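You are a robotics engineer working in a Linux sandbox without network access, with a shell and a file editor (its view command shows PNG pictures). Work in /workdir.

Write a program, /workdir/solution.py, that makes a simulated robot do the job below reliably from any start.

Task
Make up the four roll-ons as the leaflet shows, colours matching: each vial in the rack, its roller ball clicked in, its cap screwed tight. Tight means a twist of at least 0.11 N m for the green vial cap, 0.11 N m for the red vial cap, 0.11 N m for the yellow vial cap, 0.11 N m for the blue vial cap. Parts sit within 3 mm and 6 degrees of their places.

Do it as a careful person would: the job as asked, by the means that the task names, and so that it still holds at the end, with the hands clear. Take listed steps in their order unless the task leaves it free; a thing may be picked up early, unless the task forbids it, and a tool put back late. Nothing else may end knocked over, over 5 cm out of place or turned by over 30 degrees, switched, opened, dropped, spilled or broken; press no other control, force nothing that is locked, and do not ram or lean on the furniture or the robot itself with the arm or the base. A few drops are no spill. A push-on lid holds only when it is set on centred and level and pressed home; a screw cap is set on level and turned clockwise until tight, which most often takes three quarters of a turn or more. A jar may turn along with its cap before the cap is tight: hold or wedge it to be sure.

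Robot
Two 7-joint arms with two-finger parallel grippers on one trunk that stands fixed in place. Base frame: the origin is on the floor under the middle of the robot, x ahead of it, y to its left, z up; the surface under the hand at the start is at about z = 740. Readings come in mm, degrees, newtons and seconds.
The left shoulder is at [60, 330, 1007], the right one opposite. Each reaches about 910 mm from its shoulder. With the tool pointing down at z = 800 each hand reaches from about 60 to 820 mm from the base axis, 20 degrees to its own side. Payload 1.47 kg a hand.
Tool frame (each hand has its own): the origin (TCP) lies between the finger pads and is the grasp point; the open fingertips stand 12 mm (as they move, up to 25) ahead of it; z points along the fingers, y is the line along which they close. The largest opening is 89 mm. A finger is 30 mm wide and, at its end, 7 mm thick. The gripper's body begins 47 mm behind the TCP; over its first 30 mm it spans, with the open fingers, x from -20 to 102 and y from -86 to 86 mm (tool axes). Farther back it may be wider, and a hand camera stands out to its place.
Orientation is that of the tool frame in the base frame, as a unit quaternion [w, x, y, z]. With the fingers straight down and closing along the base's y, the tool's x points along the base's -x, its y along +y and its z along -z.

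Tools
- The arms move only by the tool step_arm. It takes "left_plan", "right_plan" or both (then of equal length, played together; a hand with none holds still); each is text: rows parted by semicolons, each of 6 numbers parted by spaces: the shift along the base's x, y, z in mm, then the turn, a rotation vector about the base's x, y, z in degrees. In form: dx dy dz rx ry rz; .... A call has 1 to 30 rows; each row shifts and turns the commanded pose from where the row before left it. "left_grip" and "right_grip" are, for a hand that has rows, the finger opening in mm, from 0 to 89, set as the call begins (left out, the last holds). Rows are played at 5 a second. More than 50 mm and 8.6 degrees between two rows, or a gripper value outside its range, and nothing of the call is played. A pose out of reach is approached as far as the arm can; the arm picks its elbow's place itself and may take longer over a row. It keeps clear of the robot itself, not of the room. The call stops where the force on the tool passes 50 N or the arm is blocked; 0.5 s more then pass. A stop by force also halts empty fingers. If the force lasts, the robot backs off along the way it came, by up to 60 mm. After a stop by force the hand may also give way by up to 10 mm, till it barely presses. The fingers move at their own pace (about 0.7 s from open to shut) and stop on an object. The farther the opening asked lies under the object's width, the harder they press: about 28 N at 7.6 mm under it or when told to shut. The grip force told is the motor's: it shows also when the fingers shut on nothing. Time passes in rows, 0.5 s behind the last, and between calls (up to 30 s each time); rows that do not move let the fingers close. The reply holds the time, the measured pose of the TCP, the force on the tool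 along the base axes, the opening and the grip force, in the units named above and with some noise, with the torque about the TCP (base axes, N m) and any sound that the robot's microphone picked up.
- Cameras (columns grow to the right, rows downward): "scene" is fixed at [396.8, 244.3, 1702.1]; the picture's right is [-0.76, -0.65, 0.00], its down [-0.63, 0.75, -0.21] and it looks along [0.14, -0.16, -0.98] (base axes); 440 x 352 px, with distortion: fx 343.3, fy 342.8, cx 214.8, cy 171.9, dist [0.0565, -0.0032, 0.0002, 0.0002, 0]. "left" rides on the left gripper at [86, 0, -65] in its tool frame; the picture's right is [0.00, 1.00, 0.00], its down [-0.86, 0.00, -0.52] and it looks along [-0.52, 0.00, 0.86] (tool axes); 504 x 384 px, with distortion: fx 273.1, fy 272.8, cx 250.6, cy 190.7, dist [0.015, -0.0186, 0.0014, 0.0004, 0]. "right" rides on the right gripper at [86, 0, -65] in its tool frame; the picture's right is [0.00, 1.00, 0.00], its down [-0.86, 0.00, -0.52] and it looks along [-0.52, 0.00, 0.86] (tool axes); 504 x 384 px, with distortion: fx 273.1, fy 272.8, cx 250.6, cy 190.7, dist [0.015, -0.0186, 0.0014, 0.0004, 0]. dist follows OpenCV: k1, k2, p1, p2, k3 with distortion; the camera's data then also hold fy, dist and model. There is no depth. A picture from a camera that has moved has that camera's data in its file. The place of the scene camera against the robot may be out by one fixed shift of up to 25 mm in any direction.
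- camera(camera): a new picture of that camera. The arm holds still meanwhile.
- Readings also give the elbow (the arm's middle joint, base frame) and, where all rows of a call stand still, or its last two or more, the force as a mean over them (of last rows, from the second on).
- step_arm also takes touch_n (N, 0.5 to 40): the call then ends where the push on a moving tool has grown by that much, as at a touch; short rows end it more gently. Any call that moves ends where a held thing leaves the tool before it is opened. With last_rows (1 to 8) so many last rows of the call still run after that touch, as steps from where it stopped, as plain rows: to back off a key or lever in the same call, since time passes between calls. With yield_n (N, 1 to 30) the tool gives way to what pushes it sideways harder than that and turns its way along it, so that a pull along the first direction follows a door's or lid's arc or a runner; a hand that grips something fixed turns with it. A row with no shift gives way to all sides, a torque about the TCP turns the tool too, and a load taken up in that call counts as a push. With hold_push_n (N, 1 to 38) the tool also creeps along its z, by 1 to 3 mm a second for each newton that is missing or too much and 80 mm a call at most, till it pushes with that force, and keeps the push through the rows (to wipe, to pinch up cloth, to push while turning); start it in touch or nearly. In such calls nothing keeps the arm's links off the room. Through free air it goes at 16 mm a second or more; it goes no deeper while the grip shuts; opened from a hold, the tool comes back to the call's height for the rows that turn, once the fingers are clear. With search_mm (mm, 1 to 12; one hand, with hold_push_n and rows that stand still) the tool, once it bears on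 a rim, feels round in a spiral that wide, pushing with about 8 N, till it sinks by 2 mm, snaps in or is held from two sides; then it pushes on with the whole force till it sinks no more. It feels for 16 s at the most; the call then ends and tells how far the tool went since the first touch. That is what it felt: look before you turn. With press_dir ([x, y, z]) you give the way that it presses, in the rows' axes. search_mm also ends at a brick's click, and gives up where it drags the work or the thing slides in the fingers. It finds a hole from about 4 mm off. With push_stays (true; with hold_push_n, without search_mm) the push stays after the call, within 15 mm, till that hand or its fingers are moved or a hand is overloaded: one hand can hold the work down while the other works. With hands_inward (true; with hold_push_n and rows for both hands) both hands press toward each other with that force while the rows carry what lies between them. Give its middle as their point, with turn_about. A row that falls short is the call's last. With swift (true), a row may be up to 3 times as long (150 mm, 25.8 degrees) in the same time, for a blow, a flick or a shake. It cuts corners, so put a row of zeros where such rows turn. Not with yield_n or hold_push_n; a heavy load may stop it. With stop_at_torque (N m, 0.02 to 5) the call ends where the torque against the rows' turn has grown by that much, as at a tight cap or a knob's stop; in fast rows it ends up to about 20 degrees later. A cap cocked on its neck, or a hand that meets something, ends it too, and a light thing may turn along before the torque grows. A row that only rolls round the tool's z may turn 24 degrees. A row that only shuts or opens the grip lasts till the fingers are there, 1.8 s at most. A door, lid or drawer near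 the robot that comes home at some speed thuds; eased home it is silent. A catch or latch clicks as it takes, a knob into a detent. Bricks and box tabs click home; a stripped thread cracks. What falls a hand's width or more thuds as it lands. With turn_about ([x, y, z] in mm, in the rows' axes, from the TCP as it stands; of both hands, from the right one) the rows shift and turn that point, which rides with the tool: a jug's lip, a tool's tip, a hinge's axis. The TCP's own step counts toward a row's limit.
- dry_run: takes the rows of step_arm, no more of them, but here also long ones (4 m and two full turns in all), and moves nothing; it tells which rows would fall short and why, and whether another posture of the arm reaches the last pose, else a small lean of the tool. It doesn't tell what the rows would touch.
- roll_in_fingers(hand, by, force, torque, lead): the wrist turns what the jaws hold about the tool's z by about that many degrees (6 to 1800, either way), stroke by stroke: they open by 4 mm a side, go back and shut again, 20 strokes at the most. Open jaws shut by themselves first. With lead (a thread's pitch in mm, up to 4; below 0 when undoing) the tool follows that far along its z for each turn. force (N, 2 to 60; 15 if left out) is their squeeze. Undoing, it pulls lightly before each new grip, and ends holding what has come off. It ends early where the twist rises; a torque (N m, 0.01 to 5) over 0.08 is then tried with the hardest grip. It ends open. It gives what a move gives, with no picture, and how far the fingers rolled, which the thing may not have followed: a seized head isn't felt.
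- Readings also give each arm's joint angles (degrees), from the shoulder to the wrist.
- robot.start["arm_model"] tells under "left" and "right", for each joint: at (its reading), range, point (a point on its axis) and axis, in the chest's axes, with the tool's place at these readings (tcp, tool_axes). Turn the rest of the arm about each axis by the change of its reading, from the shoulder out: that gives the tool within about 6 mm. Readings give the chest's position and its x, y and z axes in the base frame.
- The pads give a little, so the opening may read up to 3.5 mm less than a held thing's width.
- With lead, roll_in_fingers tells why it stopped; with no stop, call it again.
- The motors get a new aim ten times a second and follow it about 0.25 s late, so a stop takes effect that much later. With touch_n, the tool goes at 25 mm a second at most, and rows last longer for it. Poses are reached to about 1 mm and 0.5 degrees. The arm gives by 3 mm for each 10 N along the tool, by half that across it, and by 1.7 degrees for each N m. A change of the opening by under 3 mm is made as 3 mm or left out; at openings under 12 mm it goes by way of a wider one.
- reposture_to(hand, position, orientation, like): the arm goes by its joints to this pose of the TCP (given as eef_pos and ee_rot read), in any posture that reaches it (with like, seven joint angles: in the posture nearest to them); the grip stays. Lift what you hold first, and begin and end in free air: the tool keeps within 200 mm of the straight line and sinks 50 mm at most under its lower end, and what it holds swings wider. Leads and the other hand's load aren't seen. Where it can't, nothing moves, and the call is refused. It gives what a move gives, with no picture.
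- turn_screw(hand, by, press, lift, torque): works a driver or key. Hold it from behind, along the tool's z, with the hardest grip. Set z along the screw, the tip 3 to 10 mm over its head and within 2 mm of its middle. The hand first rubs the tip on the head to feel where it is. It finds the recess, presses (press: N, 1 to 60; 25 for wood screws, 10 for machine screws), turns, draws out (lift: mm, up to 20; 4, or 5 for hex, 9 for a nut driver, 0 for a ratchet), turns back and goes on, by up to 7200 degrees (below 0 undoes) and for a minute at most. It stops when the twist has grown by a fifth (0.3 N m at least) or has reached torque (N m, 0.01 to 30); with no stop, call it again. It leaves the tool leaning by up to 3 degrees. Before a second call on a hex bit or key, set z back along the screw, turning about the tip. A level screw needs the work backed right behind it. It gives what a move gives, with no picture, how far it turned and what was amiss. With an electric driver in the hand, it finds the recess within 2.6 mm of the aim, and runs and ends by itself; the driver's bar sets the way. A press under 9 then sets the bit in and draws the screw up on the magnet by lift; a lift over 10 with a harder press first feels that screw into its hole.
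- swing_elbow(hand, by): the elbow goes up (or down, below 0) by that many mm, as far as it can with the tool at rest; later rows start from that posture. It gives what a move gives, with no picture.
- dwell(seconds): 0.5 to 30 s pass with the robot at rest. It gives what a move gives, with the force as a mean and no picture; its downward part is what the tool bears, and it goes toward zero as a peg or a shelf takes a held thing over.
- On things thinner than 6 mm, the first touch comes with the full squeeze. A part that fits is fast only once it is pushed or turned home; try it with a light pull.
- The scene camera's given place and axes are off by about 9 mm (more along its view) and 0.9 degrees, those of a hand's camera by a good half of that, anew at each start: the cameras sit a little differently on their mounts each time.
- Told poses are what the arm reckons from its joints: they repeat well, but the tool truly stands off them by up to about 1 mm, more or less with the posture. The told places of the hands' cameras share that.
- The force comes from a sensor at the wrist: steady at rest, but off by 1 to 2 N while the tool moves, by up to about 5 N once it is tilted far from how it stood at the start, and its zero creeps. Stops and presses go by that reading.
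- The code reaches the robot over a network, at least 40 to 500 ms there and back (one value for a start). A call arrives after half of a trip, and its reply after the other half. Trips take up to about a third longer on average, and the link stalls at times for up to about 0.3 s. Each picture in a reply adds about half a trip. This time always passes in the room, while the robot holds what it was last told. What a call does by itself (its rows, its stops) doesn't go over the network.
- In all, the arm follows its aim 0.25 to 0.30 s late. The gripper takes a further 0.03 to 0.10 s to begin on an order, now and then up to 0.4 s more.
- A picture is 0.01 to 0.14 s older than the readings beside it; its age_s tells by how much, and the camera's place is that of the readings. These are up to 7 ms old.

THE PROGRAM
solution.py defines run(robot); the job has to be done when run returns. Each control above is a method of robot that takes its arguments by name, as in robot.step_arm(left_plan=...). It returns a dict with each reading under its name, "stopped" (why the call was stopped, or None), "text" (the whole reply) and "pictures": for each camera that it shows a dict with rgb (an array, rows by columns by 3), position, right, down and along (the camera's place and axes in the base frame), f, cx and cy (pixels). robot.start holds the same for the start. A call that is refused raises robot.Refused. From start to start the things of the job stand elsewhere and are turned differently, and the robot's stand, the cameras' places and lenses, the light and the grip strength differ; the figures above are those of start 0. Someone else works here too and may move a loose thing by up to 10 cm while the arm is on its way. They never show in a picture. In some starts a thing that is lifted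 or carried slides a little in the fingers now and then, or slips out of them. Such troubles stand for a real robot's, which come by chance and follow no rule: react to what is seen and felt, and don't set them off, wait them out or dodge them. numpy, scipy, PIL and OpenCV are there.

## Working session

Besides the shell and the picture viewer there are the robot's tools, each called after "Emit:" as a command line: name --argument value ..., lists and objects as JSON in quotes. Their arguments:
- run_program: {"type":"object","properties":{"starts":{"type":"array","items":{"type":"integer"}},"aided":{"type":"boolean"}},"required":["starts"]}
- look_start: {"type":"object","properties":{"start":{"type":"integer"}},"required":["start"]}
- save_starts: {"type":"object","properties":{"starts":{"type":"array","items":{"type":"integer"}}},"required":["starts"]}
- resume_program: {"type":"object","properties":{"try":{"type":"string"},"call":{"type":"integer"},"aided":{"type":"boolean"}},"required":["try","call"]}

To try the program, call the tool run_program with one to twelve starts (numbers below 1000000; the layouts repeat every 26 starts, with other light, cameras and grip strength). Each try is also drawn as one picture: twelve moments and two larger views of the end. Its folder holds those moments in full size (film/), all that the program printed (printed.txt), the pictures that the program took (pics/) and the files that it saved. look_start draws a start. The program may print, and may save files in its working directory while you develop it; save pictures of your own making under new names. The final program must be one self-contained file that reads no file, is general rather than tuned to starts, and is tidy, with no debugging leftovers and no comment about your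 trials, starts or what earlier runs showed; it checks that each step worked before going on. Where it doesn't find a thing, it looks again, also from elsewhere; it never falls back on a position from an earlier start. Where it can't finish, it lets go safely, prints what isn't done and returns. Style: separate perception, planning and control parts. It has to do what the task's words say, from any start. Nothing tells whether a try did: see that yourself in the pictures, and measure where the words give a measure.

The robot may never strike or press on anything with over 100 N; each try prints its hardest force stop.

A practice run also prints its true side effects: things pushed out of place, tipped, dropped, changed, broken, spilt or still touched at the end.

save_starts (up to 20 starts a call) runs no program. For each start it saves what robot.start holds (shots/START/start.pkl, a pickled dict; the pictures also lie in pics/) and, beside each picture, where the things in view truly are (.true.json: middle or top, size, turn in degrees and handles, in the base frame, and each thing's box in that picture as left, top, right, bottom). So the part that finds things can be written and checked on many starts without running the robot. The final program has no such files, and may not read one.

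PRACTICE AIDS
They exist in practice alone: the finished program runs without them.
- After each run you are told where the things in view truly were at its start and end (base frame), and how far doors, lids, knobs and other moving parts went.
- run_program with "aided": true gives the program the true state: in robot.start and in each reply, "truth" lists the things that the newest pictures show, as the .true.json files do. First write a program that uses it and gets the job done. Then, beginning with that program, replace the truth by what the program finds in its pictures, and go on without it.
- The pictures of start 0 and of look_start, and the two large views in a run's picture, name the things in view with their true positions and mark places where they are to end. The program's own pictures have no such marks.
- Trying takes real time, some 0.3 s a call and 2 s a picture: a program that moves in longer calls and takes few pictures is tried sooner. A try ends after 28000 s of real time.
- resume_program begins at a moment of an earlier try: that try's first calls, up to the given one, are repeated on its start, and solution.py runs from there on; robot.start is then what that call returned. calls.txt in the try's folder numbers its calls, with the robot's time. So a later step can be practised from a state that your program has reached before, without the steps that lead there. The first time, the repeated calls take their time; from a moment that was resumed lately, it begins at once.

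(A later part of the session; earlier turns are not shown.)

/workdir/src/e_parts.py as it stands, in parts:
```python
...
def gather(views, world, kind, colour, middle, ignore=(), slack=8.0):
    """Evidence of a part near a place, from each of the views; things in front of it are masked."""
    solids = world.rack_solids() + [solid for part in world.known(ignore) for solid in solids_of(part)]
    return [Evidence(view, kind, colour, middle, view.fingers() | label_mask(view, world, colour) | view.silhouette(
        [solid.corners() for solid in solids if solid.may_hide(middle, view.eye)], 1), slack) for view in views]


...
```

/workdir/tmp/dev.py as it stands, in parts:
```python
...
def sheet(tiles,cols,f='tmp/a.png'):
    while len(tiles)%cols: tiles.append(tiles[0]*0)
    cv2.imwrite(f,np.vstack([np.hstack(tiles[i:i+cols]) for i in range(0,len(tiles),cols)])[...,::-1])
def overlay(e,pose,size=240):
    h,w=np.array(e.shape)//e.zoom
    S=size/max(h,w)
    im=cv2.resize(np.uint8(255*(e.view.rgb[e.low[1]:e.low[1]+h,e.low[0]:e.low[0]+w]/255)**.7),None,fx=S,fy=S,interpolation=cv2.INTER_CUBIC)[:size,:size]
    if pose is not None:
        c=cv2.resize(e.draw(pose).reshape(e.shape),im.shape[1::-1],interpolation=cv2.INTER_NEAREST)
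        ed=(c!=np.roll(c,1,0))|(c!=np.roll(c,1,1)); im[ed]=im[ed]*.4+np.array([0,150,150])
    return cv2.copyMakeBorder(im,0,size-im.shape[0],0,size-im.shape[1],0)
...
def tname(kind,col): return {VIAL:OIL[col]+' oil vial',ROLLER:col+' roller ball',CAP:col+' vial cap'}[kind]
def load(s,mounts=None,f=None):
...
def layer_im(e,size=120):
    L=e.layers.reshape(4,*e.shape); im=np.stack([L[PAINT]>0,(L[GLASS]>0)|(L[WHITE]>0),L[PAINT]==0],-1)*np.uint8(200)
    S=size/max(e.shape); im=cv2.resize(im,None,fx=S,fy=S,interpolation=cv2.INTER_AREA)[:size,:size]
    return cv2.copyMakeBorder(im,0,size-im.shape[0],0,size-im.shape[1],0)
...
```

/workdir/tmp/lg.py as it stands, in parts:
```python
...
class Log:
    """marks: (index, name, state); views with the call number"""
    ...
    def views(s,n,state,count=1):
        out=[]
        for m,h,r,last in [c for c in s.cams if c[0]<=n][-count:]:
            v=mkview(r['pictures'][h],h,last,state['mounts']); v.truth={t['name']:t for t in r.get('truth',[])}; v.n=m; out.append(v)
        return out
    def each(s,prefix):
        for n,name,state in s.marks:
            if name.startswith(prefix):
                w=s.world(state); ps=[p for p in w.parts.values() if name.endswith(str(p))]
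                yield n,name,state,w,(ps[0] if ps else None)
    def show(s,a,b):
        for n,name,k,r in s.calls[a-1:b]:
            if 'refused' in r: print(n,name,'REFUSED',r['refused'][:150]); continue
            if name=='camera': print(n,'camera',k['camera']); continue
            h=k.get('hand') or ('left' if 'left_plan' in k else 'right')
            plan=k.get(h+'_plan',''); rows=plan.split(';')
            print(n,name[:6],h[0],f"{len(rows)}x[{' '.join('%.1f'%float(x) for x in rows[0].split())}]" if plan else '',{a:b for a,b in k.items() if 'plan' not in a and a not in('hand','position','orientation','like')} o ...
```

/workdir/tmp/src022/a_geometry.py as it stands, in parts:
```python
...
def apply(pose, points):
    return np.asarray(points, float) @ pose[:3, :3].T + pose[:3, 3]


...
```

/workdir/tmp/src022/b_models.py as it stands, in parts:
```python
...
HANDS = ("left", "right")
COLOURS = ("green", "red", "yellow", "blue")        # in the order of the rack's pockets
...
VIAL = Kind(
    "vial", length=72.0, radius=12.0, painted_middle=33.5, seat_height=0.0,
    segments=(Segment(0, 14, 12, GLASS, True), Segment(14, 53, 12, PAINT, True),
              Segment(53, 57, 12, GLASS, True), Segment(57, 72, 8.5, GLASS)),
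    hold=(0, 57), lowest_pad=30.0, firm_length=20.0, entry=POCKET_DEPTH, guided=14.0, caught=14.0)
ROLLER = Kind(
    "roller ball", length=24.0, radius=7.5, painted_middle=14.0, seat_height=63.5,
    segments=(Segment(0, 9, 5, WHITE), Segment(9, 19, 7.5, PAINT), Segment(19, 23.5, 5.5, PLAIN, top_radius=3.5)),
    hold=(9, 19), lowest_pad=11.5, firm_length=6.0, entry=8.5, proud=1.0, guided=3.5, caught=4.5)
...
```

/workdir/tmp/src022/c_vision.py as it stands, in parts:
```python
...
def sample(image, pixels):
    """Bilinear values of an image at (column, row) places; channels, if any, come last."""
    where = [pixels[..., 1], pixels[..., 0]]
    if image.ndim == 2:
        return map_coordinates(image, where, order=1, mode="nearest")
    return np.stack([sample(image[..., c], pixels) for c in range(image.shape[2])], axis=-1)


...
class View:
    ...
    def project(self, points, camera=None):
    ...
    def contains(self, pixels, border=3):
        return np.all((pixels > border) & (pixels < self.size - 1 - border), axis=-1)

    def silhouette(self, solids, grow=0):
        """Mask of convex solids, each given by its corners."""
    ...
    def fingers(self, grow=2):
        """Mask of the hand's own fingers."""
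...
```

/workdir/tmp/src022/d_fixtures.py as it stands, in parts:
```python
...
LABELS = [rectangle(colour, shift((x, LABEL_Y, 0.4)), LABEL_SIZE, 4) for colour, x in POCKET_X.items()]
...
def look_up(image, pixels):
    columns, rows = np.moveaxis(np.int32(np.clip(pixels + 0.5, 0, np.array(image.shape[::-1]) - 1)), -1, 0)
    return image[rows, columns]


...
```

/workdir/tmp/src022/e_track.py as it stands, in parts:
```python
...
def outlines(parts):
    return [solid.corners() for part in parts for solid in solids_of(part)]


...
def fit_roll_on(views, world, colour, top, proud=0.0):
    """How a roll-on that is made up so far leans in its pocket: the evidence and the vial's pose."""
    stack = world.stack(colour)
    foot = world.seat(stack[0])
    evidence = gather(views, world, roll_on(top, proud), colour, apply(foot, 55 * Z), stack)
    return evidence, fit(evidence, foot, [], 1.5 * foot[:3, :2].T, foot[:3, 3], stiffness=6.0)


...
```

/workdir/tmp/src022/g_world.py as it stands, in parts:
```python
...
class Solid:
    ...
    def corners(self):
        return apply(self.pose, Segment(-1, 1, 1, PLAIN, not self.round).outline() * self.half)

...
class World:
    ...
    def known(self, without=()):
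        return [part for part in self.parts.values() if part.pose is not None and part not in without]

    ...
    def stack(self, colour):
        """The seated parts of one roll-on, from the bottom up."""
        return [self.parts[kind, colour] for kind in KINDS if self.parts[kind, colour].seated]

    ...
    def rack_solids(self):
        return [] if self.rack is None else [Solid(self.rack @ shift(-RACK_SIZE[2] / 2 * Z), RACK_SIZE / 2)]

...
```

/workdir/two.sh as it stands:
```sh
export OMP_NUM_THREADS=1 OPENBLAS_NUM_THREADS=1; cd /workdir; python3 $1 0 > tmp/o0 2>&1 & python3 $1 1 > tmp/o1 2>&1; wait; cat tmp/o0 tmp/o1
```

```bash
cd /workdir; grep -n "blue roller\|press_home\|click_in\|feel_in\|roll_on(blue" runs/023_start61/trace.txt | cut -c1-140 | head -42; cat tmp/ph.py
```

```text
12:  61  155s feel_in() -> -0.08 
33: 119  267s feel_in() -> 1.13 
47: 151  328s feel_in() -> 4.68 
52: 158  339s track_roll_on(blue) -> None neck off [-0. -0.]
78: 230  462s feel_in() -> -1.80 
93: 264  521s feel_in() -> -0.68 
99: 272  534s track_roll_on(blue) -> 0.61 neck off [-0.5  0.1]
109: 298  614s feel_in() -> -2.96 
110: 299  616s press_home() -> True gap 14.3
116: 308  627s track_roll_on(blue) -> 3.53 neck off [-2.  -1.4]
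126: 333  666s feel_in() -> 2.75 
127: 338  679s press_home() -> True gap 14.3
133: 347  691s track_roll_on(blue) -> 0.00 neck off [-0.2 -0.4]
142: 381  742s track_part(blue roller ball) -> 0.84 moved [-2.7  0.8 -0. ] turned 3.8
143: 381  743s transfer(blue roller ball) -> right tilt0 open31 cost1 
144: 385  747s glance_at(blue roller ball) -> (648.4 -157.7 755.5|0.42 0.91 0.00) moved [ 0.3 -0.2  0. ] turned 0.0
146: 392  756s slide_in_fingers(blue roller ball) -> -0.50 
147: 393  759s pick_up(blue roller ball) -> None gap 14.8
148: 394  759s slide_in_fingers(blue roller ball) -> 0.50 
149: 400  771s slide_in_fingers(blue roller ball) -> 0.50 
151: 405  830s feel_in() -> 4.17 
152: 409  841s press_home() -> True gap 14.3
158: 416  854s track_roll_on(blue) -> 3.00 neck off [-0.3 -0. ]
169: 442  902s feel_in() -> 1.49 
170: 447  910s press_home() -> True gap 14.3
176: 455  927s track_roll_on(blue) -> 1.50 neck off [-0.5  0.2]
186: 480  973s feel_in() -> -0.57 
192: 488  985s track_roll_on(blue) -> 4.50 neck off [-0.9  0.2]
201: 507 1068s track_roll_on(blue) -> 3.00 neck off [ 0.5 -0.3]
203: 539 1117s press_home() -> False gap 0.0
204:Setback: the blue roller ball did not click in.
210: 545 1128s track_roll_on(blue) -> 1.50 neck off [-0.3 -0.7]
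212:Setback: the blue roller ball did not click in.
218: 557 1152s track_roll_on(blue) -> 1.50 neck off [-0.1 -0.5]
220: 586 1204s press_home() -> False gap 0.0
221:Setback: the blue roller ball did not click in.
227: 592 1216s track_roll_on(blue) -> 1.50 neck off [-0.1 -0.7]
229:Setback: the blue roller ball did not click in.
235: 606 1243s track_roll_on(blue) -> 1.50 neck off [-0. -1.]
237: 633 1290s press_home() -> False gap 0.0
238:Setback: the blue roller ball did not click in.
244: 639 1302s track_roll_on(blue) -> 3.00 neck off [-0.1 -0.8]
exec(open('/workdir/tmp/lg.py').read())
for run in sys.argv[1:]:
    L=Log(run); out=[]
    for n,name,state,w,p in L.each('press_home'):
        h=state['working']; fs=[]; snap=False
        if any('snap' in str(c[3].get('heard')) for c in L.calls[n-3:n]): out.append('early'); continue
        for m,nm,k,r in L.calls[n:n+32]:
            if nm!='step_arm' or k.get(h+'_plan','').count(';')!=1: break
            fs.append(r[h+'_ft_force'][2])
            if r.get('heard') or r['stopped']: snap=r.get('heard') or 'STOP'; break
        out.append(f"{'V' if state['held'][0]=='None' else 'H'}{max(fs+[0]):.0f}:{snap}")
    print(run[4:],*out)
```

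```bash
cd /workdir && cat > tmp/q.py <<'E'
exec(open('/workdir/tmp/lg.py').read())
L=Log('023_start61')
def tr(n):
    r=L.calls[n-1][3]; return [(t['name'][:6],t['centre'],t['tilt']) for t in r.get('truth',[]) if t['name'] in (tname(ROLLER,'blue'),tname(VIAL,'blue'))]
for n in range(401,412):
    L.show(n,n); print('      ',tr(n))
print([ (n,tr(n)) for n in (416,455,488,507,512,530,540)])
E
python3 tmp/q.py | sed 's/press_dir.*\]}/}/' | cut -c1-230;  sed -n 186,203p runs/023_start61/trace.txt | cut -c1-140; python3 tmp/ph.py 023_start61
```

```text
401 step_a r 5x[0.0 0.0 -9.3 -0.0 0.0 0.0] {'touch_n': 7} [543.2 -23.8 861.1] F [0.4 0.7 0.1] M [-0.05, -0.06, -0.18] gap 14.3  
       [('mint o', [555.0, -38.0, 796.0], 0), ('blue r', [556.0, -40.0, 844.0], 0)]
402 step_a r 2x[0.1 0.2 0.4 -0.0 0.1 -0.0]  [543.2 -23.8 861.2] F [0.4 0.6 0.2] M [-0.03, -0.04, -0.17] gap 14.3  
       [('mint o', [555.0, -38.0, 796.0], 0), ('blue r', [555.0, -40.0, 844.0], 0)]
403 step_a r 14x[-0.0 -0.0 -1.5 0.0 0.0 0.0] {'touch_n': 4} [543.4 -22.7 853.6] F [0.1 0.8 1.1] M [-0.06, -0.06, -0.15] gap 14.3 stopped in row 8 (right hand): the force on the tool changed by as much as was asked; the commanded p
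       [('mint o', [555.0, -39.0, 796.0], 0), ('blue r', [556.0, -39.0, 837.0], 0)]
404 step_a r 15x[0.0 0.0 0.0 0.0 0.0 0.0] {'hold_push_n': 10, '} [543.7 -22.7 853.1] F [-0.9  1.1 10.6] M [-0.18, -0.15, -0.15] gap 14.3  
       [('mint o', [556.0, -39.0, 796.0], 0), ('blue r', [556.0, -39.0, 837.0], 0)]
405 step_a r 1x[0.0 0.0 0.0 0.0 0.0 0.0] {'hold_push_n': 10, 'press_dir': [-0.0019588941300355605, -0.00029265496744740706, -0.999998038541505], 'search_mm': 5} [540.7 -19.  853.2] F [ 0.2 -4.9  9. ] M [-0.34, -0.16, -0.2] gap 14.
       [('mint o', [554.0, -38.0, 796.0], 4), ('blue r', [553.0, -35.0, 837.0], 0)]
406 step_a r 2x[-0.0 -0.0 -2.5 0.0 0.0 0.0]  [541.1 -18.9 853. ] F [-1.4 -5.5 12.5] M [-0.4, -0.17, -0.23] gap 14.3  
       [('mint o', [554.0, -38.0, 796.0], 4), ('blue r', [554.0, -35.0, 837.0], 1)]
407 step_a r 2x[-0.4 -2.0 -2.5 0.0 0.0 0.0]  [541.  -19.1 852.8] F [ 0.5 -2.  14.8] M [-0.36, -0.27, -0.18] gap 14.3  
       [('mint o', [554.0, -38.0, 796.0], 4), ('blue r', [554.0, -35.0, 837.0], 1)]
408 step_a r 2x[0.2 -0.9 -2.5 0.0 0.0 0.0]  [541.3 -19.9 851.9] F [-0.7 -1.9 18.2] M [-0.38, -0.19, -0.18] gap 14.3  snap
       [('mint o', [554.0, -38.0, 796.0], 3), ('blue r', [554.0, -36.0, 836.0], 3)]
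409 step_a r 1x[0.2 2.9 7.5 0.0 0.0 0.0]  [540.7 -19.2 852.1] F [ 2.5 -3.2  4.9] M [-0.25, -0.21, -0.14] gap 14.3  
       [('mint o', [554.0, -38.0, 796.0], 4), ('blue r', [554.0, -35.0, 836.0], 4)]
410 step_a r 1x[0.0 0.0 0.0 0.0 0.0 0.0] {'right_grip': 24.3} [540.6 -19.4 852.1] F [0.4 0.6 0. ] M [-0.06, -0.08, -0.16] gap 24.4  
       [('mint o', [555.0, -40.0, 796.0], 0), ('blue r', [555.0, -40.0, 836.0], 0)]
411 step_a r 5x[0.5 -0.9 11.0 0.1 0.1 -0.3]  [540.5 -20.  904.3] F [0.3 0.6 0.2] M [-0.05, -0.06, -0.12] gap 24.4  
       [('mint o', [555.0, -40.0, 796.0], 0), ('blue r', [555.0, -40.0, 836.0], 0)]
[(416, [('mint o', [555.0, -40.0, 796.0], 0), ('blue r', [555.0, -40.0, 836.0], 0)]), (455, [('mint o', [555.0, -40.0, 796.0], 0), ('blue r', [555.0, -40.0, 836.0], 0)]), (488, [('mint o', [555.0, -40.0, 796.0], 0), ('blue r', [55
 480  973s feel_in() -> -0.57 
 482  976s fit_in() -> None gap 33.5
 488  983s track_rack() -> True (569.1 -114.0 781.1|0.00 0.01 1.00) yaw 94.1
 488  983s track_roll_on(green) -> 0.00 neck off [-0.3  0.6]
 488  984s track_roll_on(red) -> 0.00 neck off [-0.4  0.8]
 488  984s track_roll_on(yellow) -> 0.00 neck off [0.4 0.2]
 488  985s track_roll_on(blue) -> 4.50 neck off [-0.9  0.2]
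 494  993s lower() -> False height 0.5 lateral 0.0 force [-0.7 -1.   0. ]
 495 1050s roll(right) -> 527.00 the twist at the wrist rose to the torque asked for
 500 1059s tighten(green cap) -> True turned 533 torque 0.22
 502 1061s screw_down(green cap) -> None gap 35.9
 507 1066s track_rack() -> True (569.1 -114.1 781.1|-0.00 0.01 1.00) yaw 94.1
 507 1067s track_roll_on(green) -> 1.50 neck off [-0.3  0.1]
 507 1067s track_roll_on(red) -> 1.50 neck off [-0.3  0.6]
 507 1068s track_roll_on(yellow) -> 0.00 neck off [0.3 0.2]
 507 1068s track_roll_on(blue) -> 3.00 neck off [ 0.5 -0.3]
 517 1081s lower() -> True height 1.2 lateral 0.3 force [-0.5 -0.4  1.5]
 539 1117s press_home() -> False gap 0.0
start61 early H15:snap H18:snap H13:snap V46:STOP V46:STOP V44:STOP V45:STOP
```

```bash
cd /workdir && cat > tmp/q.py <<'E'
exec(open('/workdir/tmp/lg.py').read())
L=Log('023_start61')
L.show(517,540)
ims=[]
for n,name,state,w,p in L.each('track_roll_on blue'):
    if n not in (158,308,416,488): continue
    vs=L.views(n,state,2); top=w.stack('blue')[-1]
    ev,pose=fit_roll_on(vs,w,'blue',top.kind,0.0)
    for e in ev: ims+=[overlay(e,pose,200),layer_im(e,200)]
sheet(ims,8)
E
python3 tmp/q.py | cut -c1-230
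```

```text
517 step_a l 8x[-0.0 -0.0 -1.5 0.0 0.0 0.0] {'touch_n': 4} [554.3 -38.8 871.9] F [-0.5 -0.4  1.5] M [0.07, -0.05, 0.01] gap 0.0 stopped in row 8 (left hand): the force on the tool changed by as much as was asked; the commanded pos
518 step_a l 2x[-0.0 -0.0 -2.5 0.0 0.0 0.0]  [554.  -38.6 871.6] F [-0.6 -0.9  4.2] M [0.06, -0.03, 0.02] gap 0.0  
519 step_a l 2x[-0.0 -0.2 -2.5 0.0 0.0 0.0]  [554.4 -39.3 871.5] F [-0.9  0.1  7. ] M [0.08, -0.04, 0.02] gap 0.0  
520 step_a l 2x[-0.1 0.1 -2.5 0.0 0.0 0.0]  [555.4 -39.3 871.2] F [-1.6  0.3  9.6] M [0.07, -0.05, 0.01] gap 0.0  
521 step_a l 2x[-0.3 0.1 -2.5 0.0 0.0 0.0]  [555.1 -39.5 871.1] F [-1.6  1.  13.3] M [0.09, -0.03, 0.02] gap 0.0  
522 step_a l 2x[-0.3 0.3 -2.5 0.0 0.0 0.0]  [555.2 -39.6 871.1] F [-1.7  1.1 15.9] M [0.06, -0.01, 0.0] gap 0.0  
523 step_a l 2x[-0.4 0.4 -2.5 0.0 0.0 0.0]  [555.3 -39.7 871. ] F [-2.4  1.7 19.5] M [0.06, 0.0, 0.01] gap 0.0  
524 step_a l 2x[-0.6 0.5 -2.5 0.0 0.0 0.0]  [555.3 -39.6 870.9] F [-2.6  1.3 22. ] M [0.08, -0.01, 0.01] gap 0.0  
525 step_a l 2x[-0.6 0.4 -2.5 0.0 0.0 0.0]  [555.5 -39.7 870.9] F [-3.5  2.  24.7] M [0.08, 0.0, 0.0] gap 0.0  
526 step_a l 2x[-0.9 0.6 -2.5 0.0 0.0 0.0]  [555.3 -39.4 870.8] F [-3.1  1.6 27.8] M [0.06, -0.02, 0.01] gap 0.0  
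527 step_a l 2x[-0.8 0.5 -2.4 0.0 0.0 0.0]  [555.3 -39.5 870.8] F [-3.8  1.8 30.4] M [0.11, -0.02, 0.01] gap 0.0  
528 step_a l 2x[-1.0 0.5 -2.1 0.0 0.0 0.0]  [555.  -39.3 870.7] F [-3.2  1.9 32.6] M [0.07, -0.05, 0.01] gap 0.0  
529 step_a l 2x[-0.8 0.6 -1.9 0.0 0.0 0.0]  [554.8 -39.1 870.7] F [-2.8  1.4 34.7] M [0.04, -0.03, 0.0] gap 0.0  
530 step_a l 2x[-0.7 0.4 -1.7 0.0 0.0 0.0]  [554.6 -39.2 870.6] F [-2.5  1.9 37.3] M [0.09, -0.06, 0.0] gap 0.0  
531 step_a l 2x[-0.6 0.5 -1.5 0.0 0.0 0.0]  [554.5 -39.  870.6] F [-2.2  1.4 37.9] M [0.06, -0.07, 0.01] gap 0.0  
532 step_a l 2x[-0.5 0.4 -1.4 0.0 0.0 0.0]  [554.6 -39.1 870.6] F [-3.   2.1 40.6] M [0.05, -0.03, 0.01] gap 0.0  
533 step_a l 2x[-0.8 0.6 -1.2 0.0 0.0 0.0]  [554.4 -39.  870.5] F [-2.   1.7 41.1] M [0.04, -0.08, 0.01] gap 0.0  
534 step_a l 2x[-0.5 0.5 -1.1 0.0 0.0 0.0]  [554.1 -38.7 870.5] F [-1.2  0.7 41.7] M [0.02, -0.11, 0.01] gap 0.0  
535 step_a l 2x[-0.2 0.2 -1.1 0.0 0.0 0.0]  [554.1 -38.7 870.5] F [-1.3  0.7 42.9] M [0.02, -0.1, 0.01] gap 0.0  
536 step_a l 2x[-0.3 0.2 -0.9 0.0 0.0 0.0]  [554.1 -38.7 870.5] F [-1.9  1.  44.4] M [0.03, -0.1, 0.01] gap 0.0  
537 step_a l 2x[-0.4 0.3 -0.8 0.0 0.0 0.0]  [554.1 -38.6 870.5] F [-1.5  0.3 45.6] M [0.01, -0.1, 0.02] gap 0.0  
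538 step_a l 2x[-0.3 0.0 -0.7 0.0 0.0 0.0]  [554.6 -38.5 871.4] F [-1.2  0.3  4.5] M [0.12, 0.04, 0.01] gap 0.0 stopped in row 2 (left hand): the arm was blocked; the commanded pose is now the measured one 
539 step_a l 1x[-0.3 -0.3 0.5 1.5 2.4 0.1]  [554.6 -38.8 871.5] F [-0.6 -0.2  3.4] M [0.07, -0.05, 0.01] gap 0.0  
540 step_a l 4x[-0.1 0.1 9.7 0.1 -0.1 -0.0]  [553.6 -38.1 909. ] F [-0.2 -0.4  0.6] M [0.06, -0.03, 0.0] gap 0.0  
```

View /workdir/tmp/a.png

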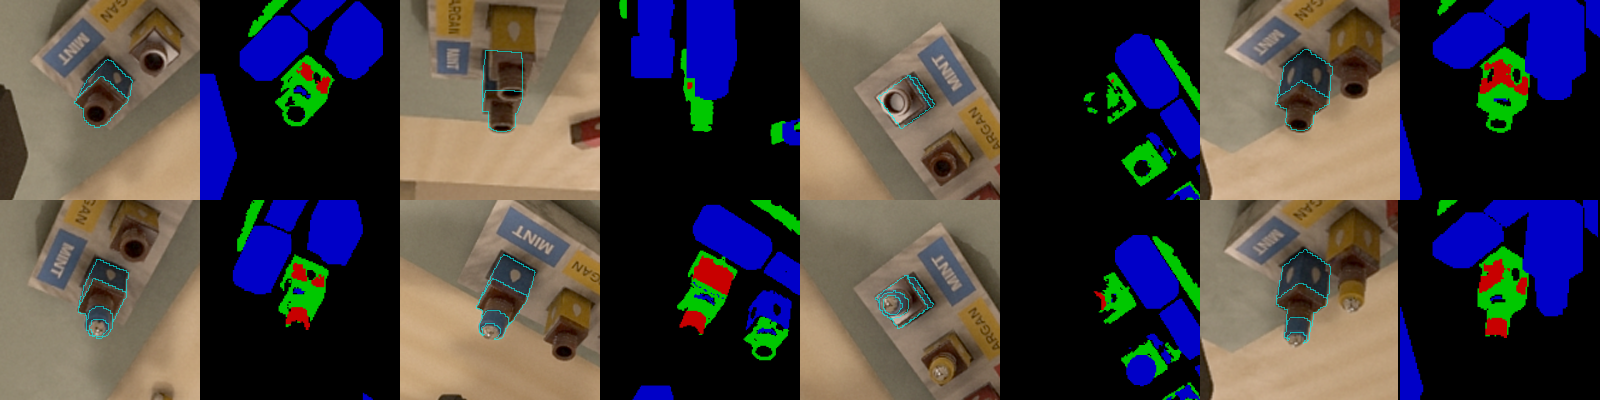

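```bash
cd /workdir && sed -n 44,99p runs/023_start61/trace.txt | grep -v "roll_on(\(green\|red\|yellow\)" | cut -c1-130; cat src/d_fixtures.py
```

```text
 141  306s slide_in_fingers(blue vial) -> 0.00 
 146  314s slide_in_fingers(blue vial) -> 0.00 
 151  328s lower() -> True height 4.7 lateral 0.8 force [ 1.7 -2.  -1.9]
 151  328s feel_in() -> 4.68 
 153  331s fit_in() -> None gap 34.1
 158  338s track_rack() -> True (569.8 -110.7 782.7|-0.01 0.00 1.00) yaw 94.1
 158  339s track_roll_on(blue) -> None neck off [-0. -0.]
 164  347s track_part(red vial) -> 0.00 moved [0. 0. 0.] turned 0.0
 167  351s track_part(red vial) -> None moved [0. 0. 0.] turned 0.0
Setback: the red vial is not where it was.
 167  351s recover() -> None gap 88.9
 171  358s track_rack() -> True (569.8 -110.6 782.4|-0.01 0.00 1.00) yaw 94.1
 177  365s search(blue vial) -> None 
 181  373s track_part(blue vial) -> 0.61 moved [8.2 3.3 1.6] turned 23.2
 181  375s transfer(blue vial) -> left tilt13 open40 cost129 STOPOVER 
 186  382s glance_at(blue vial) -> (575.3 -35.6 763.2|-0.29 -0.03 0.96) moved [4.6 0.1 0. ] turned 0.5
 191  388s lower() -> False height 0.3 lateral 0.3 force [ 0.  -0.3  0.2]
 193  390s slide_in_fingers(blue vial) -> 2.50 
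 194  393s pick_up(blue vial) -> None gap 24.4
 201  409s lower() -> False height -0.2 lateral 0.8 force [-0.5 -0.8  1.8]
 203  412s put_down() -> None gap 34.1
 210  420s track_part(red vial) -> 2.31 moved [ 1.4 -0.2  0. ] turned 6.8
 210  422s transfer(red vial) -> right tilt30 open40 cost0 
 214  429s glance_at(red vial) -> (434.2 166.5 752.0|-0.66 -0.75 0.00) moved [0.1 2.3 0. ] turned 0.3
 219  435s lower() -> False height -0.6 lateral 0.6 force [-0.4 -0.1  0. ]
 221  437s slide_in_fingers(red vial) -> 1.00 
 222  440s pick_up(red vial) -> None gap 23.9
 223  441s slide_in_fingers(red vial) -> -0.50 
 227  450s slide_in_fingers(red vial) -> 2.00 
 230  462s lower() -> True height -1.8 lateral 0.2 force [-0.1  0.9 -0.2]
 230  462s feel_in() -> -1.80 
 232  465s fit_in() -> None gap 34.1
 237  471s track_rack() -> True (570.1 -111.0 782.4|-0.01 0.00 1.00) yaw 94.0
 242  477s track_part(blue vial) -> 2.13 moved [ -1.1  18.  -20.6] turned 87.8
 242  477s transfer(blue vial) -> left tilt8 open40 cost0 
 246  486s glance_at(blue vial) -> (393.8 -121.2 751.6|0.03 1.00 0.04) moved [ 0.4 -1.3  0. ] turned 2.0
 251  492s lower() -> False height -0.2 lateral 1.1 force [-0.1 -0.5  0.3]
 253  494s slide_in_fingers(blue vial) -> -2.00 
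 254  497s pick_up(blue vial) -> None gap 23.9
 255  497s slide_in_fingers(blue vial) -> 0.00 
 260  506s slide_in_fingers(blue vial) -> -0.50 
 263  514s lower() -> True height 17.7 lateral 1.5 force [ 0.7 -1.1 -0.2]
 264  521s feel_in() -> -0.68 
 266  524s fit_in() -> None gap 34.1
 272  534s track_rack() -> True (570.0 -111.2 783.0|-0.01 0.00 1.00) yaw 94.0
 272  534s track_roll_on(blue) -> 0.61 neck off [-0.5  0.1]


# ======================================================================================
# Perception: board, leaflet and rack, and the cameras' mounts, from straight edges
# ======================================================================================

@dataclass
class Border:
    """Points on the edges of one flat surface, in the frame of the thing that has it."""
    tone: str
    points: np.ndarray
    outward: np.ndarray
    along: np.ndarray


@dataclass(eq=False)
class Fixture:
    """A large thing's borders, and how stiffly a fit holds each of its six freedoms."""
    borders: list
    stiffness: tuple


def rectangle(tone, pose, size, spacing, sides=(X, -X, Y, -Y)):
    points, outward = [], []
    for side in sides:
        along, half = np.cross(Z, side), np.append(size[:2], 0) / 2
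        reach = np.abs(along) @ half - 3
        for offset in np.linspace(-reach, reach, int(2 * reach / spacing) + 2):
            points.append(side * half + offset * along)
            outward.append(side)
    axes = pose[:3, :3].T
    return Border(tone, apply(pose, points), outward @ axes, np.cross(Z, outward) @ axes)


LEAFLET_FACE = turn((LEAFLET_LEAN - 90) * Y) @ shift(LEAFLET_SLOPE / 2 * X)
LABELS = [rectangle(colour, shift((x, LABEL_Y, 0.4)), LABEL_SIZE, 4) for colour, x in POCKET_X.items()]
LYING_FLAT = (0.02, 0.02, 300, 300, 300, 0.05)
BOARD = Fixture([rectangle("board", np.eye(4), BOARD_SIZE, 12)], LYING_FLAT)
LEAFLET = Fixture([rectangle("paper", LEAFLET_FACE, (LEAFLET_SLOPE, LEAFLET_WIDTH), 16, (-X, Y, -Y))], LYING_FLAT)
RACK = Fixture(LABELS + [rectangle("stone", np.eye(4), RACK_SIZE, 9)], (0.02, 0.02, 0.1, 0.3, 0.3, 0.05))
MOUNT_STIFFNESS = (0.05, 0.05, 0.05, 0.3, 0.3, 0.3)


def look_up(image, pixels):
    columns, rows = np.moveaxis(np.int32(np.clip(pixels + 0.5, 0, np.array(image.shape[::-1]) - 1)), -1, 0)
    return image[rows, columns]


def contrasts(views, borders, poses, reach):
    """For each pose, how many points of the borders show their step in tone."""
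    total = np.zeros(len(poses))
    for view, border in itertools.product(views, borders):
        tone = view.tone(border.tone)
        foreign = view.fingers(4) | (view.painted & (border.tone not in COLOURS))
        step, valid = 0, True
        for sign in (1, -1):
            points = border.points - sign * reach * border.outward
            pixels = view.project(apply_each(poses, points))
            step = step + sign * look_up(tone, pixels)
            valid = valid & view.contains(pixels) & ~look_up(foreign, pixels)
        total += np.sum(np.clip(step, -0.7, 0.7) / 0.7 * valid, axis=1)
    return total


def flat_poses(around, xs, ys, turns):
    return np.array([around @ shift((x, y, 0)) @ spin for spin in (turn(t * Z) for t in turns)
                     for x in xs for y in ys])


def find_edges(view, pose, border, reach, hidden):
    """A border's points that show, with their pixels and the edge's normals in the picture."""
    points, outward = apply(pose, border.points), border.outward @ pose[:3, :3].T
    pixels = view.project(points)
    tangents = view.project(apply(pose, border.points + border.along)) - pixels
    normals = unit(tangents[:, ::-1] * (1, -1))
    normals *= np.sign(np.sum(normals * (view.project(points + outward) - pixels), axis=1))[:, None]
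    far_side = np.sum((view.eye - points) * outward, axis=1) < 0
    fine = reach <= 2

    def profiles(image, offsets):
        return sample(image, pixels[:, None] + offsets[..., None] * normals[:, None])

    if border.tone == "stone":
        found, valid = np.zeros(len(points)), far_side & fine
    else:
        offsets = np.arange(-reach, reach + 0.1, 0.5)
        falls = -np.gradient(profiles(view.tone(border.tone), offsets[None]), axis=1)
        falls *= np.exp(-0.5 * (offsets / reach) ** 2)
        found, valid = offsets[falls.argmax(axis=1)], falls.max(axis=1) > 0.04
    if fine:
        offsets = np.linspace(-2, 2, 17)
        for _ in range(3):
            colours = profiles(view.rgb, found[:, None] + offsets)
            step = colours[:, :1] - colours[:, -1:]
            inside = np.sum((colours - colours[:, -1:]) * step, axis=2) / (np.sum(step ** 2, axis=2) + 1e-6)
            found = found + np.clip(np.trapezoid(inside, offsets, axis=1) - 2, -1, 1)
        valid &= np.linalg.norm(step[:, 0], axis=1) > 0.2 * np.linalg.norm(colours[:, 0], axis=1)
        valid &= far_side | (border.tone != "board")        # a near edge merges with the side below it
    pixels = pixels + found[:, None] * normals
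    valid &= view.contains(pixels, 4) & ~look_up(hidden, pixels) & ((points - view.eye) @ view.camera[:3, 2] > 40)
    return border.points[valid], pixels[valid], normals[valid]


def fit_fixtures(views, poses, reaches, occluders=(), calibrate=False, seeds=None):
    """Poses of fixtures, drawn onto their edges in the views, and how many edge points agree.

    Edges are sought within each of the reaches (in pixels) in turn, at first around the seeds
    if there are any: poses that suit one view each. With calibrate, the mounts of the views'
    cameras are fitted too.
    """
    mounts = views[0].mounts
    first = {**poses, **(mounts if calibrate else {})}
    stiffness = np.concatenate([MOUNT_STIFFNESS if key in HANDS else key.stiffness for key in first])
    hidden = [view.fingers(3) | view.silhouette(occluders, 3) for view in views]

    def unpack(values):
        return {**mounts, **{key: first[key] @ twist(six) for key, six in zip(first, values.reshape(-1, 6))}}

    def misses(values):
        state = unpack(values)
        return np.concatenate([
            np.sum((view.project(apply(state[fixture], points), view.tool @ state[view.hand]) - pixels) * normals, axis=1)
            for fixture, view, (points, pixels, normals) in edges])

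    values = np.zeros(len(stiffness))
    seeds = seeds or [poses] * len(views)
    for reach in reaches:
        edges = [(fixture, view, [np.concatenate(column) for column in zip(*(
            find_edges(view, seed[fixture], border, reach, mask) for border in fixture.borders))])
            for fixture in poses for view, seed, mask in zip(views, seeds, hidden)]
        miss = misses(values)
        slopes = np.column_stack([misses(values + 0.01 * step) - miss for step in np.eye(len(values))]) / 0.01
        for scale in reach * np.array([2, 1, 0.5, 0.35, 0.25, 0.25]):
            weighted = slopes.T / (1 + (miss / scale) ** 2)
            values = values - np.linalg.solve(weighted @ slopes + np.diag(stiffness ** 2),
                                              weighted @ miss + stiffness ** 2 * values)
            miss = misses(values)
        state = unpack(values)
        mounts.update({hand: state[hand] for hand in HANDS})
        seeds = [state] * len(views)
    return {fixture: state[fixture] for fixture in poses}, int(np.sum(np.abs(miss) < 0.4 * reaches[-1]))


def fit_fixture(views, fixture, pose, reaches, occluders=()):
    poses, agreeing = fit_fixtures(views, {fixture: pose}, reaches, occluders)
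    return poses[fixture], agreeing


def find_board(views):
    poses = flat_poses(shift((630, 0, BOARD_Z)), range(-110, 111, 10), range(-260, 261, 10), range(-10, 11, 2))
    scores = contrasts(views, BOARD.borders, poses, 9)
    return fit_fixture(views, BOARD, poses[scores.argmax()], (8, 4))[0] if scores.max() > 35 else None


def find_leaflet(views, board):
    behind = board @ shift((BOARD_SIZE[0] / 2, 0, -BOARD_SIZE[2]))
    poses = flat_poses(behind, range(5, 80, 5), range(-130, 131, 5), range(-8, 9, 2))
    scores = contrasts(views, LEAFLET.borders, poses, 5)
    return fit_fixture(views, LEAFLET, poses[scores.argmax()], (8, 4, 3))[0] if scores.max() > 15 else None


def find_rack(views, board):
    """The rack's rough pose, from pairs of paint patches as far apart as its labels."""
    poses = []
    for view in views:
        seeds = [(POCKET_X[colour], view.on_plane(pixel, BOARD_Z + RACK_SIZE[2])[0])
                 for colour in COLOURS for pixel in view.blobs(colour, 40)]
        seeds = [seed for seed in seeds if apply(inverse(board), seed[1])[0] < BOARD_SIZE[0] / 2 + 15]
        for (x1, first), (x2, second) in itertools.combinations(seeds, 2):
            if x2 > x1 and abs(distance(first, second) / (x2 - x1) - 1) < 0.2:
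                poses.append(shift((first + second) / 2) @ turn(heading_of(second - first) * Z)
                             @ shift((-(x1 + x2) / 2, -LABEL_Y, 0)))
    if not poses:
        return None
    scores = np.max([contrasts([view], LABELS, np.array(poses), 4) for view in views], axis=0)
    return poses[scores.argmax()] if scores.max() > 0.4 * sum(len(label.points) for label in LABELS) else None


def calibrate(views, board):
    """Fits the cameras' mounts to views of rack and board; tells the poses of these two, or None."""
    found = [(view, {RACK: rack}) for view in views for rack in [find_rack([view], board)] if rack is not None]
    if any(sum(view.hand == hand for view, _ in found) < 3 for hand in HANDS):
        return None
    usable, seeds = map(list, zip(*found))
    typical = min(seeds, key=lambda a: sum(distance(a[RACK], b[RACK]) for b in seeds))
    poses = fit_fixtures(usable, typical, (6, 5), calibrate=True, seeds=seeds)[0]
    poses[BOARD] = fit_fixture(views, BOARD, board, (16, 8))[0]
    poses, agreeing = fit_fixtures(views, poses, (6, 4, 2, 2), calibrate=True)
    return poses if agreeing > 70 * len(usable) else None
```

```bash
cd /workdir && cat > tmp/wb.py <<'E'
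exec(open('/workdir/tmp/lg.py').read())
runs=sorted(r for r in glob.glob('runs/019_*')+glob.glob('runs/022_*')+glob.glob('runs/023_*') if glob.glob(r+'/log.pkl'))
out=[]
for run in runs[int(sys.argv[1])::2]:
    L=Log(run[5:]); marks=list(L.each(''))
    n,name,state,w,p=[m for m in marks if m[1].startswith(('track_rack','track_part'))][0]
    vs=L.views(n,state,100)
    grid=apply(w.board,np.array([(x,y,0) for x in range(-120,121,8) for y in range(-280,281,8)],float))
    for h in HANDS:
        B=[];Lb={c:[] for c in COLOURS}; per=[]
        for v in vs:
            if v.hand!=h: continue
            hid=v.fingers(4)|v.silhouette([s.corners() for s in w.rack_solids()]+outlines(w.known()),3)
            px=v.project(grid); ok=v.contains(px)&~look_up(hid,px); c=sample(v.rgb,px[ok]); B.append(c)
            if len(c)>100: per.append(np.median(c,axis=0))
            hid=v.fingers(4)|v.silhouette(outlines(w.known()),3)
            for lab in LABELS:
                px=v.project(apply(w.rack,lab.points-2.5*lab.outward)); ok=v.contains(px)&~look_up(hid,px); Lb[lab.tone].append(sample(v.rgb,px[ok]))
        out.append((run[5:],h,np.median(np.vstack(B),axis=0),np.array(per),{c:np.median(np.vstack(Lb[c]),axis=0) for c in COLOURS}))
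pickle.dump(out,open(f'tmp/wb{sys.argv[1]}.pkl','wb'))
E
sh two.sh tmp/wb.py; cat > tmp/q.py <<'E'
import pickle,numpy as np
np.set_printoptions(precision=2,suppress=True,linewidth=200)
O=pickle.load(open('tmp/wb0.pkl','rb'))+pickle.load(open('tmp/wb1.pkl','rb'))
O.sort(key=lambda o:o[2][2]/o[2][0])
for o in O[:6]+O[33:37]+O[-5:]+[o for o in O if '61' in o[0]]:
    b=o[2]; per=np.log(o[3]/o[3][:,1:2]); print(o[0],o[1][0],b.round(0),b/b[1],'sd',per.std(axis=0)[::2],'G',o[3][:,1].min().round(),o[3][:,1].max().round(),'blue',o[4]['blue'].round(),o[4]['blue']/b/(o[4]['blue']/b)[1])
B=np.array([o[2] for o in O]); print(np.median(B,axis=0),np.percentile(B[:,1],(0,10,90,100)),np.log(B/B[:,1:2]).std(axis=0))
for c in O[0][4]:
    C=np.array([o[4][c] for o in O]); r=np.log(C/C[:,1:2]); q=r-np.log(B/B[:,1:2]); print(c,np.median(C,axis=0),'raw sd',r.std(axis=0)[::2],'balanced sd',q.std(axis=0)[::2])
E
python3 tmp/q.py
```

```text
023_start61 r [80. 73. 54.] [1.11 1.   0.74] sd [0.01 0.02] G 62.0 93.0 blue [49. 57. 73.] [0.77 1.   1.73]
023_start50 r [103.  96.  74.] [1.08 1.   0.77] sd [0.   0.01] G 83.0 109.0 blue [53. 70. 97.] [0.7  1.   1.79]
019_start9 l [96. 90. 69.] [1.07 1.   0.77] sd [0.   0.01] G 85.0 100.0 blue [54. 70. 98.] [0.71 1.   1.8 ]
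022_start12 r [80. 75. 57.] [1.06 1.   0.77] sd [0.   0.01] G 65.0 89.0 blue [40. 56. 80.] [0.67 1.   1.85]
022_start12 l [89. 84. 65.] [1.05 1.   0.76] sd [0.   0.01] G 73.0 92.0 blue [46. 61. 77.] [0.72 1.   1.67]
023_start52 l [90. 85. 66.] [1.06 1.   0.78] sd [0.   0.01] G 76.0 94.0 blue [48. 61. 79.] [0.75 1.   1.67]
019_start5 r [88. 85. 69.] [1.03 1.   0.81] sd [0.01 0.01] G 78.0 100.0 blue [41. 55. 76.] [0.72 1.   1.69]
019_start1 l [77. 77. 60.] [1.   1.   0.79] sd [0.   0.01] G 69.0 85.0 blue [43. 59. 81.] [0.72 1.   1.75]
022_start13 l [88. 89. 69.] [0.99 1.   0.78] sd [0.01 0.01] G 82.0 101.0 blue [45. 62. 83.] [0.73 1.   1.71]
022_start22 l [87. 85. 68.] [1.02 1.   0.8 ] sd [0.   0.01] G 80.0 92.0 blue [41. 59. 84.] [0.68 1.   1.77]
023_start53 l [130. 133. 112.] [0.98 1.   0.84] sd [0. 0.] G 126.0 142.0 blue [ 74. 104. 148.] [0.72 1.   1.69]
023_start58 r [83. 87. 73.] [0.96 1.   0.84] sd [0.01 0.01] G 78.0 111.0 blue [ 47.  70. 104.] [0.7  1.   1.77]
022_start22 r [87. 92. 77.] [0.95 1.   0.83] sd [0.   0.01] G 85.0 110.0 blue [ 57.  76. 102.] [0.79 1.   1.62]
022_start14 r [84. 87. 75.] [0.96 1.   0.86] sd [0.   0.01] G 74.0 97.0 blue [ 45.  70. 107.] [0.68 1.   1.79]
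022_start14 l [88. 92. 79.] [0.96 1.   0.86] sd [0. 0.] G 86.0 98.0 blue [ 42.  67. 102.] [0.66 1.   1.77]
023_start61 r [80. 73. 54.] [1.11 1.   0.74] sd [0.01 0.02] G 62.0 93.0 blue [49. 57. 73.] [0.77 1.   1.73]
023_start61 l [83. 81. 64.] [1.03 1.   0.79] sd [0.   0.01] G 72.0 90.0 blue [47. 66. 92.] [0.7  1.   1.77]
[88.6  88.23 70.49] [ 71.96  76.93 106.72 132.93] [0.03 0.   0.03]
green [56.5  85.84 45.72] raw sd [0.05 0.06] balanced sd [0.04 0.05]
red [122.97  42.64  33.14] raw sd [0.06 0.05] balanced sd [0.06 0.03]
yellow [149.02 107.09  30.34] raw sd [0.03 0.11] balanced sd [0.01 0.1 ]
blue [45.9  63.83 88.94] raw sd [0.06 0.04] balanced sd [0.05 0.03]
```

```bash
cd /workdir && cat > tmp/q.py <<'E'
exec(open('/workdir/tmp/lg.py').read())
L=Log('023_start61')
def tr(n,names):
    r=L.calls[n-1][3]; return [(t['name'][:6],t['centre'],t['tilt']) for t in r.get('truth',[]) if t['name'] in names]
for n in range(139,154):
    L.show(n,n); print('      ',tr(n,(tname(VIAL,'blue'),)))
ims=[]
for n,name,state,w,p in L.each('slide_in_fingers blue vial'):
    if n>150: break
    v=L.views(n,state,1)[0]; e=gather([v],w,p.kind,p.colour,p.middle,[p],slack=25)[0]; ims.append(overlay(e,p.pose,400))
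sheet(ims,3)
L=Log('023_start56')
for l in open('runs/023_start56/trace.txt'):
    if 'red roller' in l or 'feel_in' in l or 'Setb' in l: print(l.strip()[:140])
E
python3 tmp/q.py | cut -c1-200; python3 tmp/fi.py 023_start56
```

```text
139 camera left
       [('mint o', [601.0, 42.0, 784.0], 0)]
140 step_a l 8x[-0.1 0.2 11.2 -0.0 0.0 -0.2]  [599.5  43.5 893.2] F [ 0.  -0.3 -0.2] M [0.04, 0.02, 0.0] gap 23.9  
       [('mint o', [600.0, 44.0, 874.0], 1)]
141 camera left
       [('mint o', [600.0, 43.0, 874.0], 1)]
142 repost l   [599.4  43.1 947.9] F [ 0.  -0.7 -0.2] M [0.09, 0.0, -0.01] gap 23.9  
       [('mint o', [599.0, 43.0, 928.0], 1)]
143 repost l   [554.3 -35.7 944. ] F [ 0.2 -0.2 -0.4] M [0.04, 0.03, 0.0] gap 23.9  
       [('mint o', [555.0, -36.0, 924.0], 0)]
144 repost l   [554.4 -35.5 889.8] F [ 0.1 -0.1 -0.8] M [0.02, 0.02, 0.0] gap 23.9  
       [('mint o', [555.0, -36.0, 870.0], 0)]
145 camera left
       [('mint o', [554.0, -36.0, 870.0], 0)]
146 camera left
       [('mint o', [554.0, -36.0, 870.0], 0)]
147 step_a l 5x[0.0 -0.0 -9.4 0.0 0.0 -0.0] {'touch_n': 7} [554.2 -35.8 843.1] F [ 0.2 -0.3 -0.1] M [0.03, 0.03, 0.01] gap 23.9  
       [('mint o', [554.0, -36.0, 823.0], 0)]
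148 step_a l 2x[0.1 -0.4 -0.4 0.1 -0.1 0.1]  [554.5 -36.7 842.1] F [ 0.  -0.3 -0.3] M [0.04, 0.01, 0.0] gap 23.9  
       [('mint o', [555.0, -37.0, 823.0], 0)]
149 step_a l 2x[-0.2 0.5 0.6 0.1 -0.1 0.1]  [553.9 -35.6 843.2] F [ 0.1 -0.4 -0.4] M [0.04, 0.02, 0.0] gap 23.9  
       [('mint o', [554.0, -36.0, 823.0], 1)]
150 step_a l 2x[0.4 -0.6 -0.5 -0.1 0.3 -0.4]  [554.5 -36.7 842. ] F [ 0.  -0.3 -0.4] M [0.04, 0.0, 0.0] gap 23.9  
       [('mint o', [555.0, -37.0, 822.0], 0)]
151 step_a l 24x[0.0 -0.0 -1.5 0.0 0.0 0.0] {'touch_n': 4} [554.8 -37.  819.4] F [ 1.7 -2.  -1.9] M [-0.04, -0.09, -0.01] gap 23.9 stopped in row 17 (left hand): the force on the tool changed by as mu
       [('mint o', [555.0, -37.0, 800.0], 0)]
152 step_a l 1x[0.0 0.0 0.0 0.0 0.0 0.0] {'left_grip': 33.9} [554.6 -36.  821. ] F [ 0.  -0.2  0.1] M [0.02, 0.0, 0.01] gap 34.1  
       [('mint o', [556.0, -38.0, 796.0], 0)]
153 step_a l 6x[-0.1 0.2 11.7 0.0 0.0 0.0]  [553.9 -34.7 890.3] F [ 0.1 -0.3 -0.3] M [0.03, 0.01, 0.0] gap 34.1  
       [('mint o', [556.0, -38.0, 796.0], 0)]
68  189s feel_in() -> 0.40
98  245s feel_in() -> 1.55
127  306s feel_in() -> 2.34
159  363s feel_in() -> 1.34
195  421s track_part(red roller ball) -> 0.53 moved [-0.2 -0.6 -0. ] turned 1.5
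195  422s transfer(red roller ball) -> left tilt0 open31 cost0
200  430s glance_at(red roller ball) -> (744.7 152.0 755.5|-0.69 0.72 0.00) moved [-0.4  0.9  0. ] turned 0.0
204  437s slide_in_fingers(red roller ball) -> 1.50
205  440s pick_up(red roller ball) -> None gap 14.4
206  441s slide_in_fingers(red roller ball) -> 0.00
212  455s slide_in_fingers(red roller ball) -> 0.50
216  497s feel_in() -> 7.25
Setback: the red roller ball did not go into its place.
259  571s feel_in() -> 1.86
326  686s feel_in() -> 1.51
346  716s track_part(red roller ball) -> 0.60 moved [-0.4 -1.2  0. ] turned 1.4
346  717s transfer(red roller ball) -> left tilt0 open31 cost0
350  723s glance_at(red roller ball) -> (361.1 -30.2 747.5|-1.00 0.02 0.00) moved [-0.4  1.6  0. ] turned 0.0
354  729s slide_in_fingers(red roller ball) -> 0.50
355  732s pick_up(red roller ball) -> None gap 14.4
356  733s slide_in_fingers(red roller ball) -> 0.50
362  744s slide_in_fingers(red roller ball) -> 0.00
368  795s feel_in() -> 7.61
Setback: the red roller ball did not go into its place.
411  888s feel_in() -> 2.01
432  920s track_part(red roller ball) -> 0.42 moved [ 0.9 -0.3  0. ] turned 2.4
432  921s transfer(red roller ball) -> right tilt0 open31 cost0
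436  927s glance_at(red roller ball) -> (378.3 74.6 747.5|-1.00 -0.04 0.00) moved [-0.3 -1.   0. ] turned 0.0
440  933s slide_in_fingers(red roller ball) -> -1.00
441  936s pick_up(red roller ball) -> None gap 14.8
442  937s slide_in_fingers(red roller ball) -> -0.50
448  947s slide_in_fingers(red roller ball) -> -1.00
450  953s feel_in() -> 2.44
492 1019s feel_in() -> -0.15
553 1169s feel_in() -> 0.11
616 1310s feel_in() -> 0.26
672 1454s feel_in() -> 0.71
start56 red roller ball FAILED 214:T [ 1 -5  8] t1/1
start56 red roller ball FAILED 366:T [ 0 -3  8] t1/1
```

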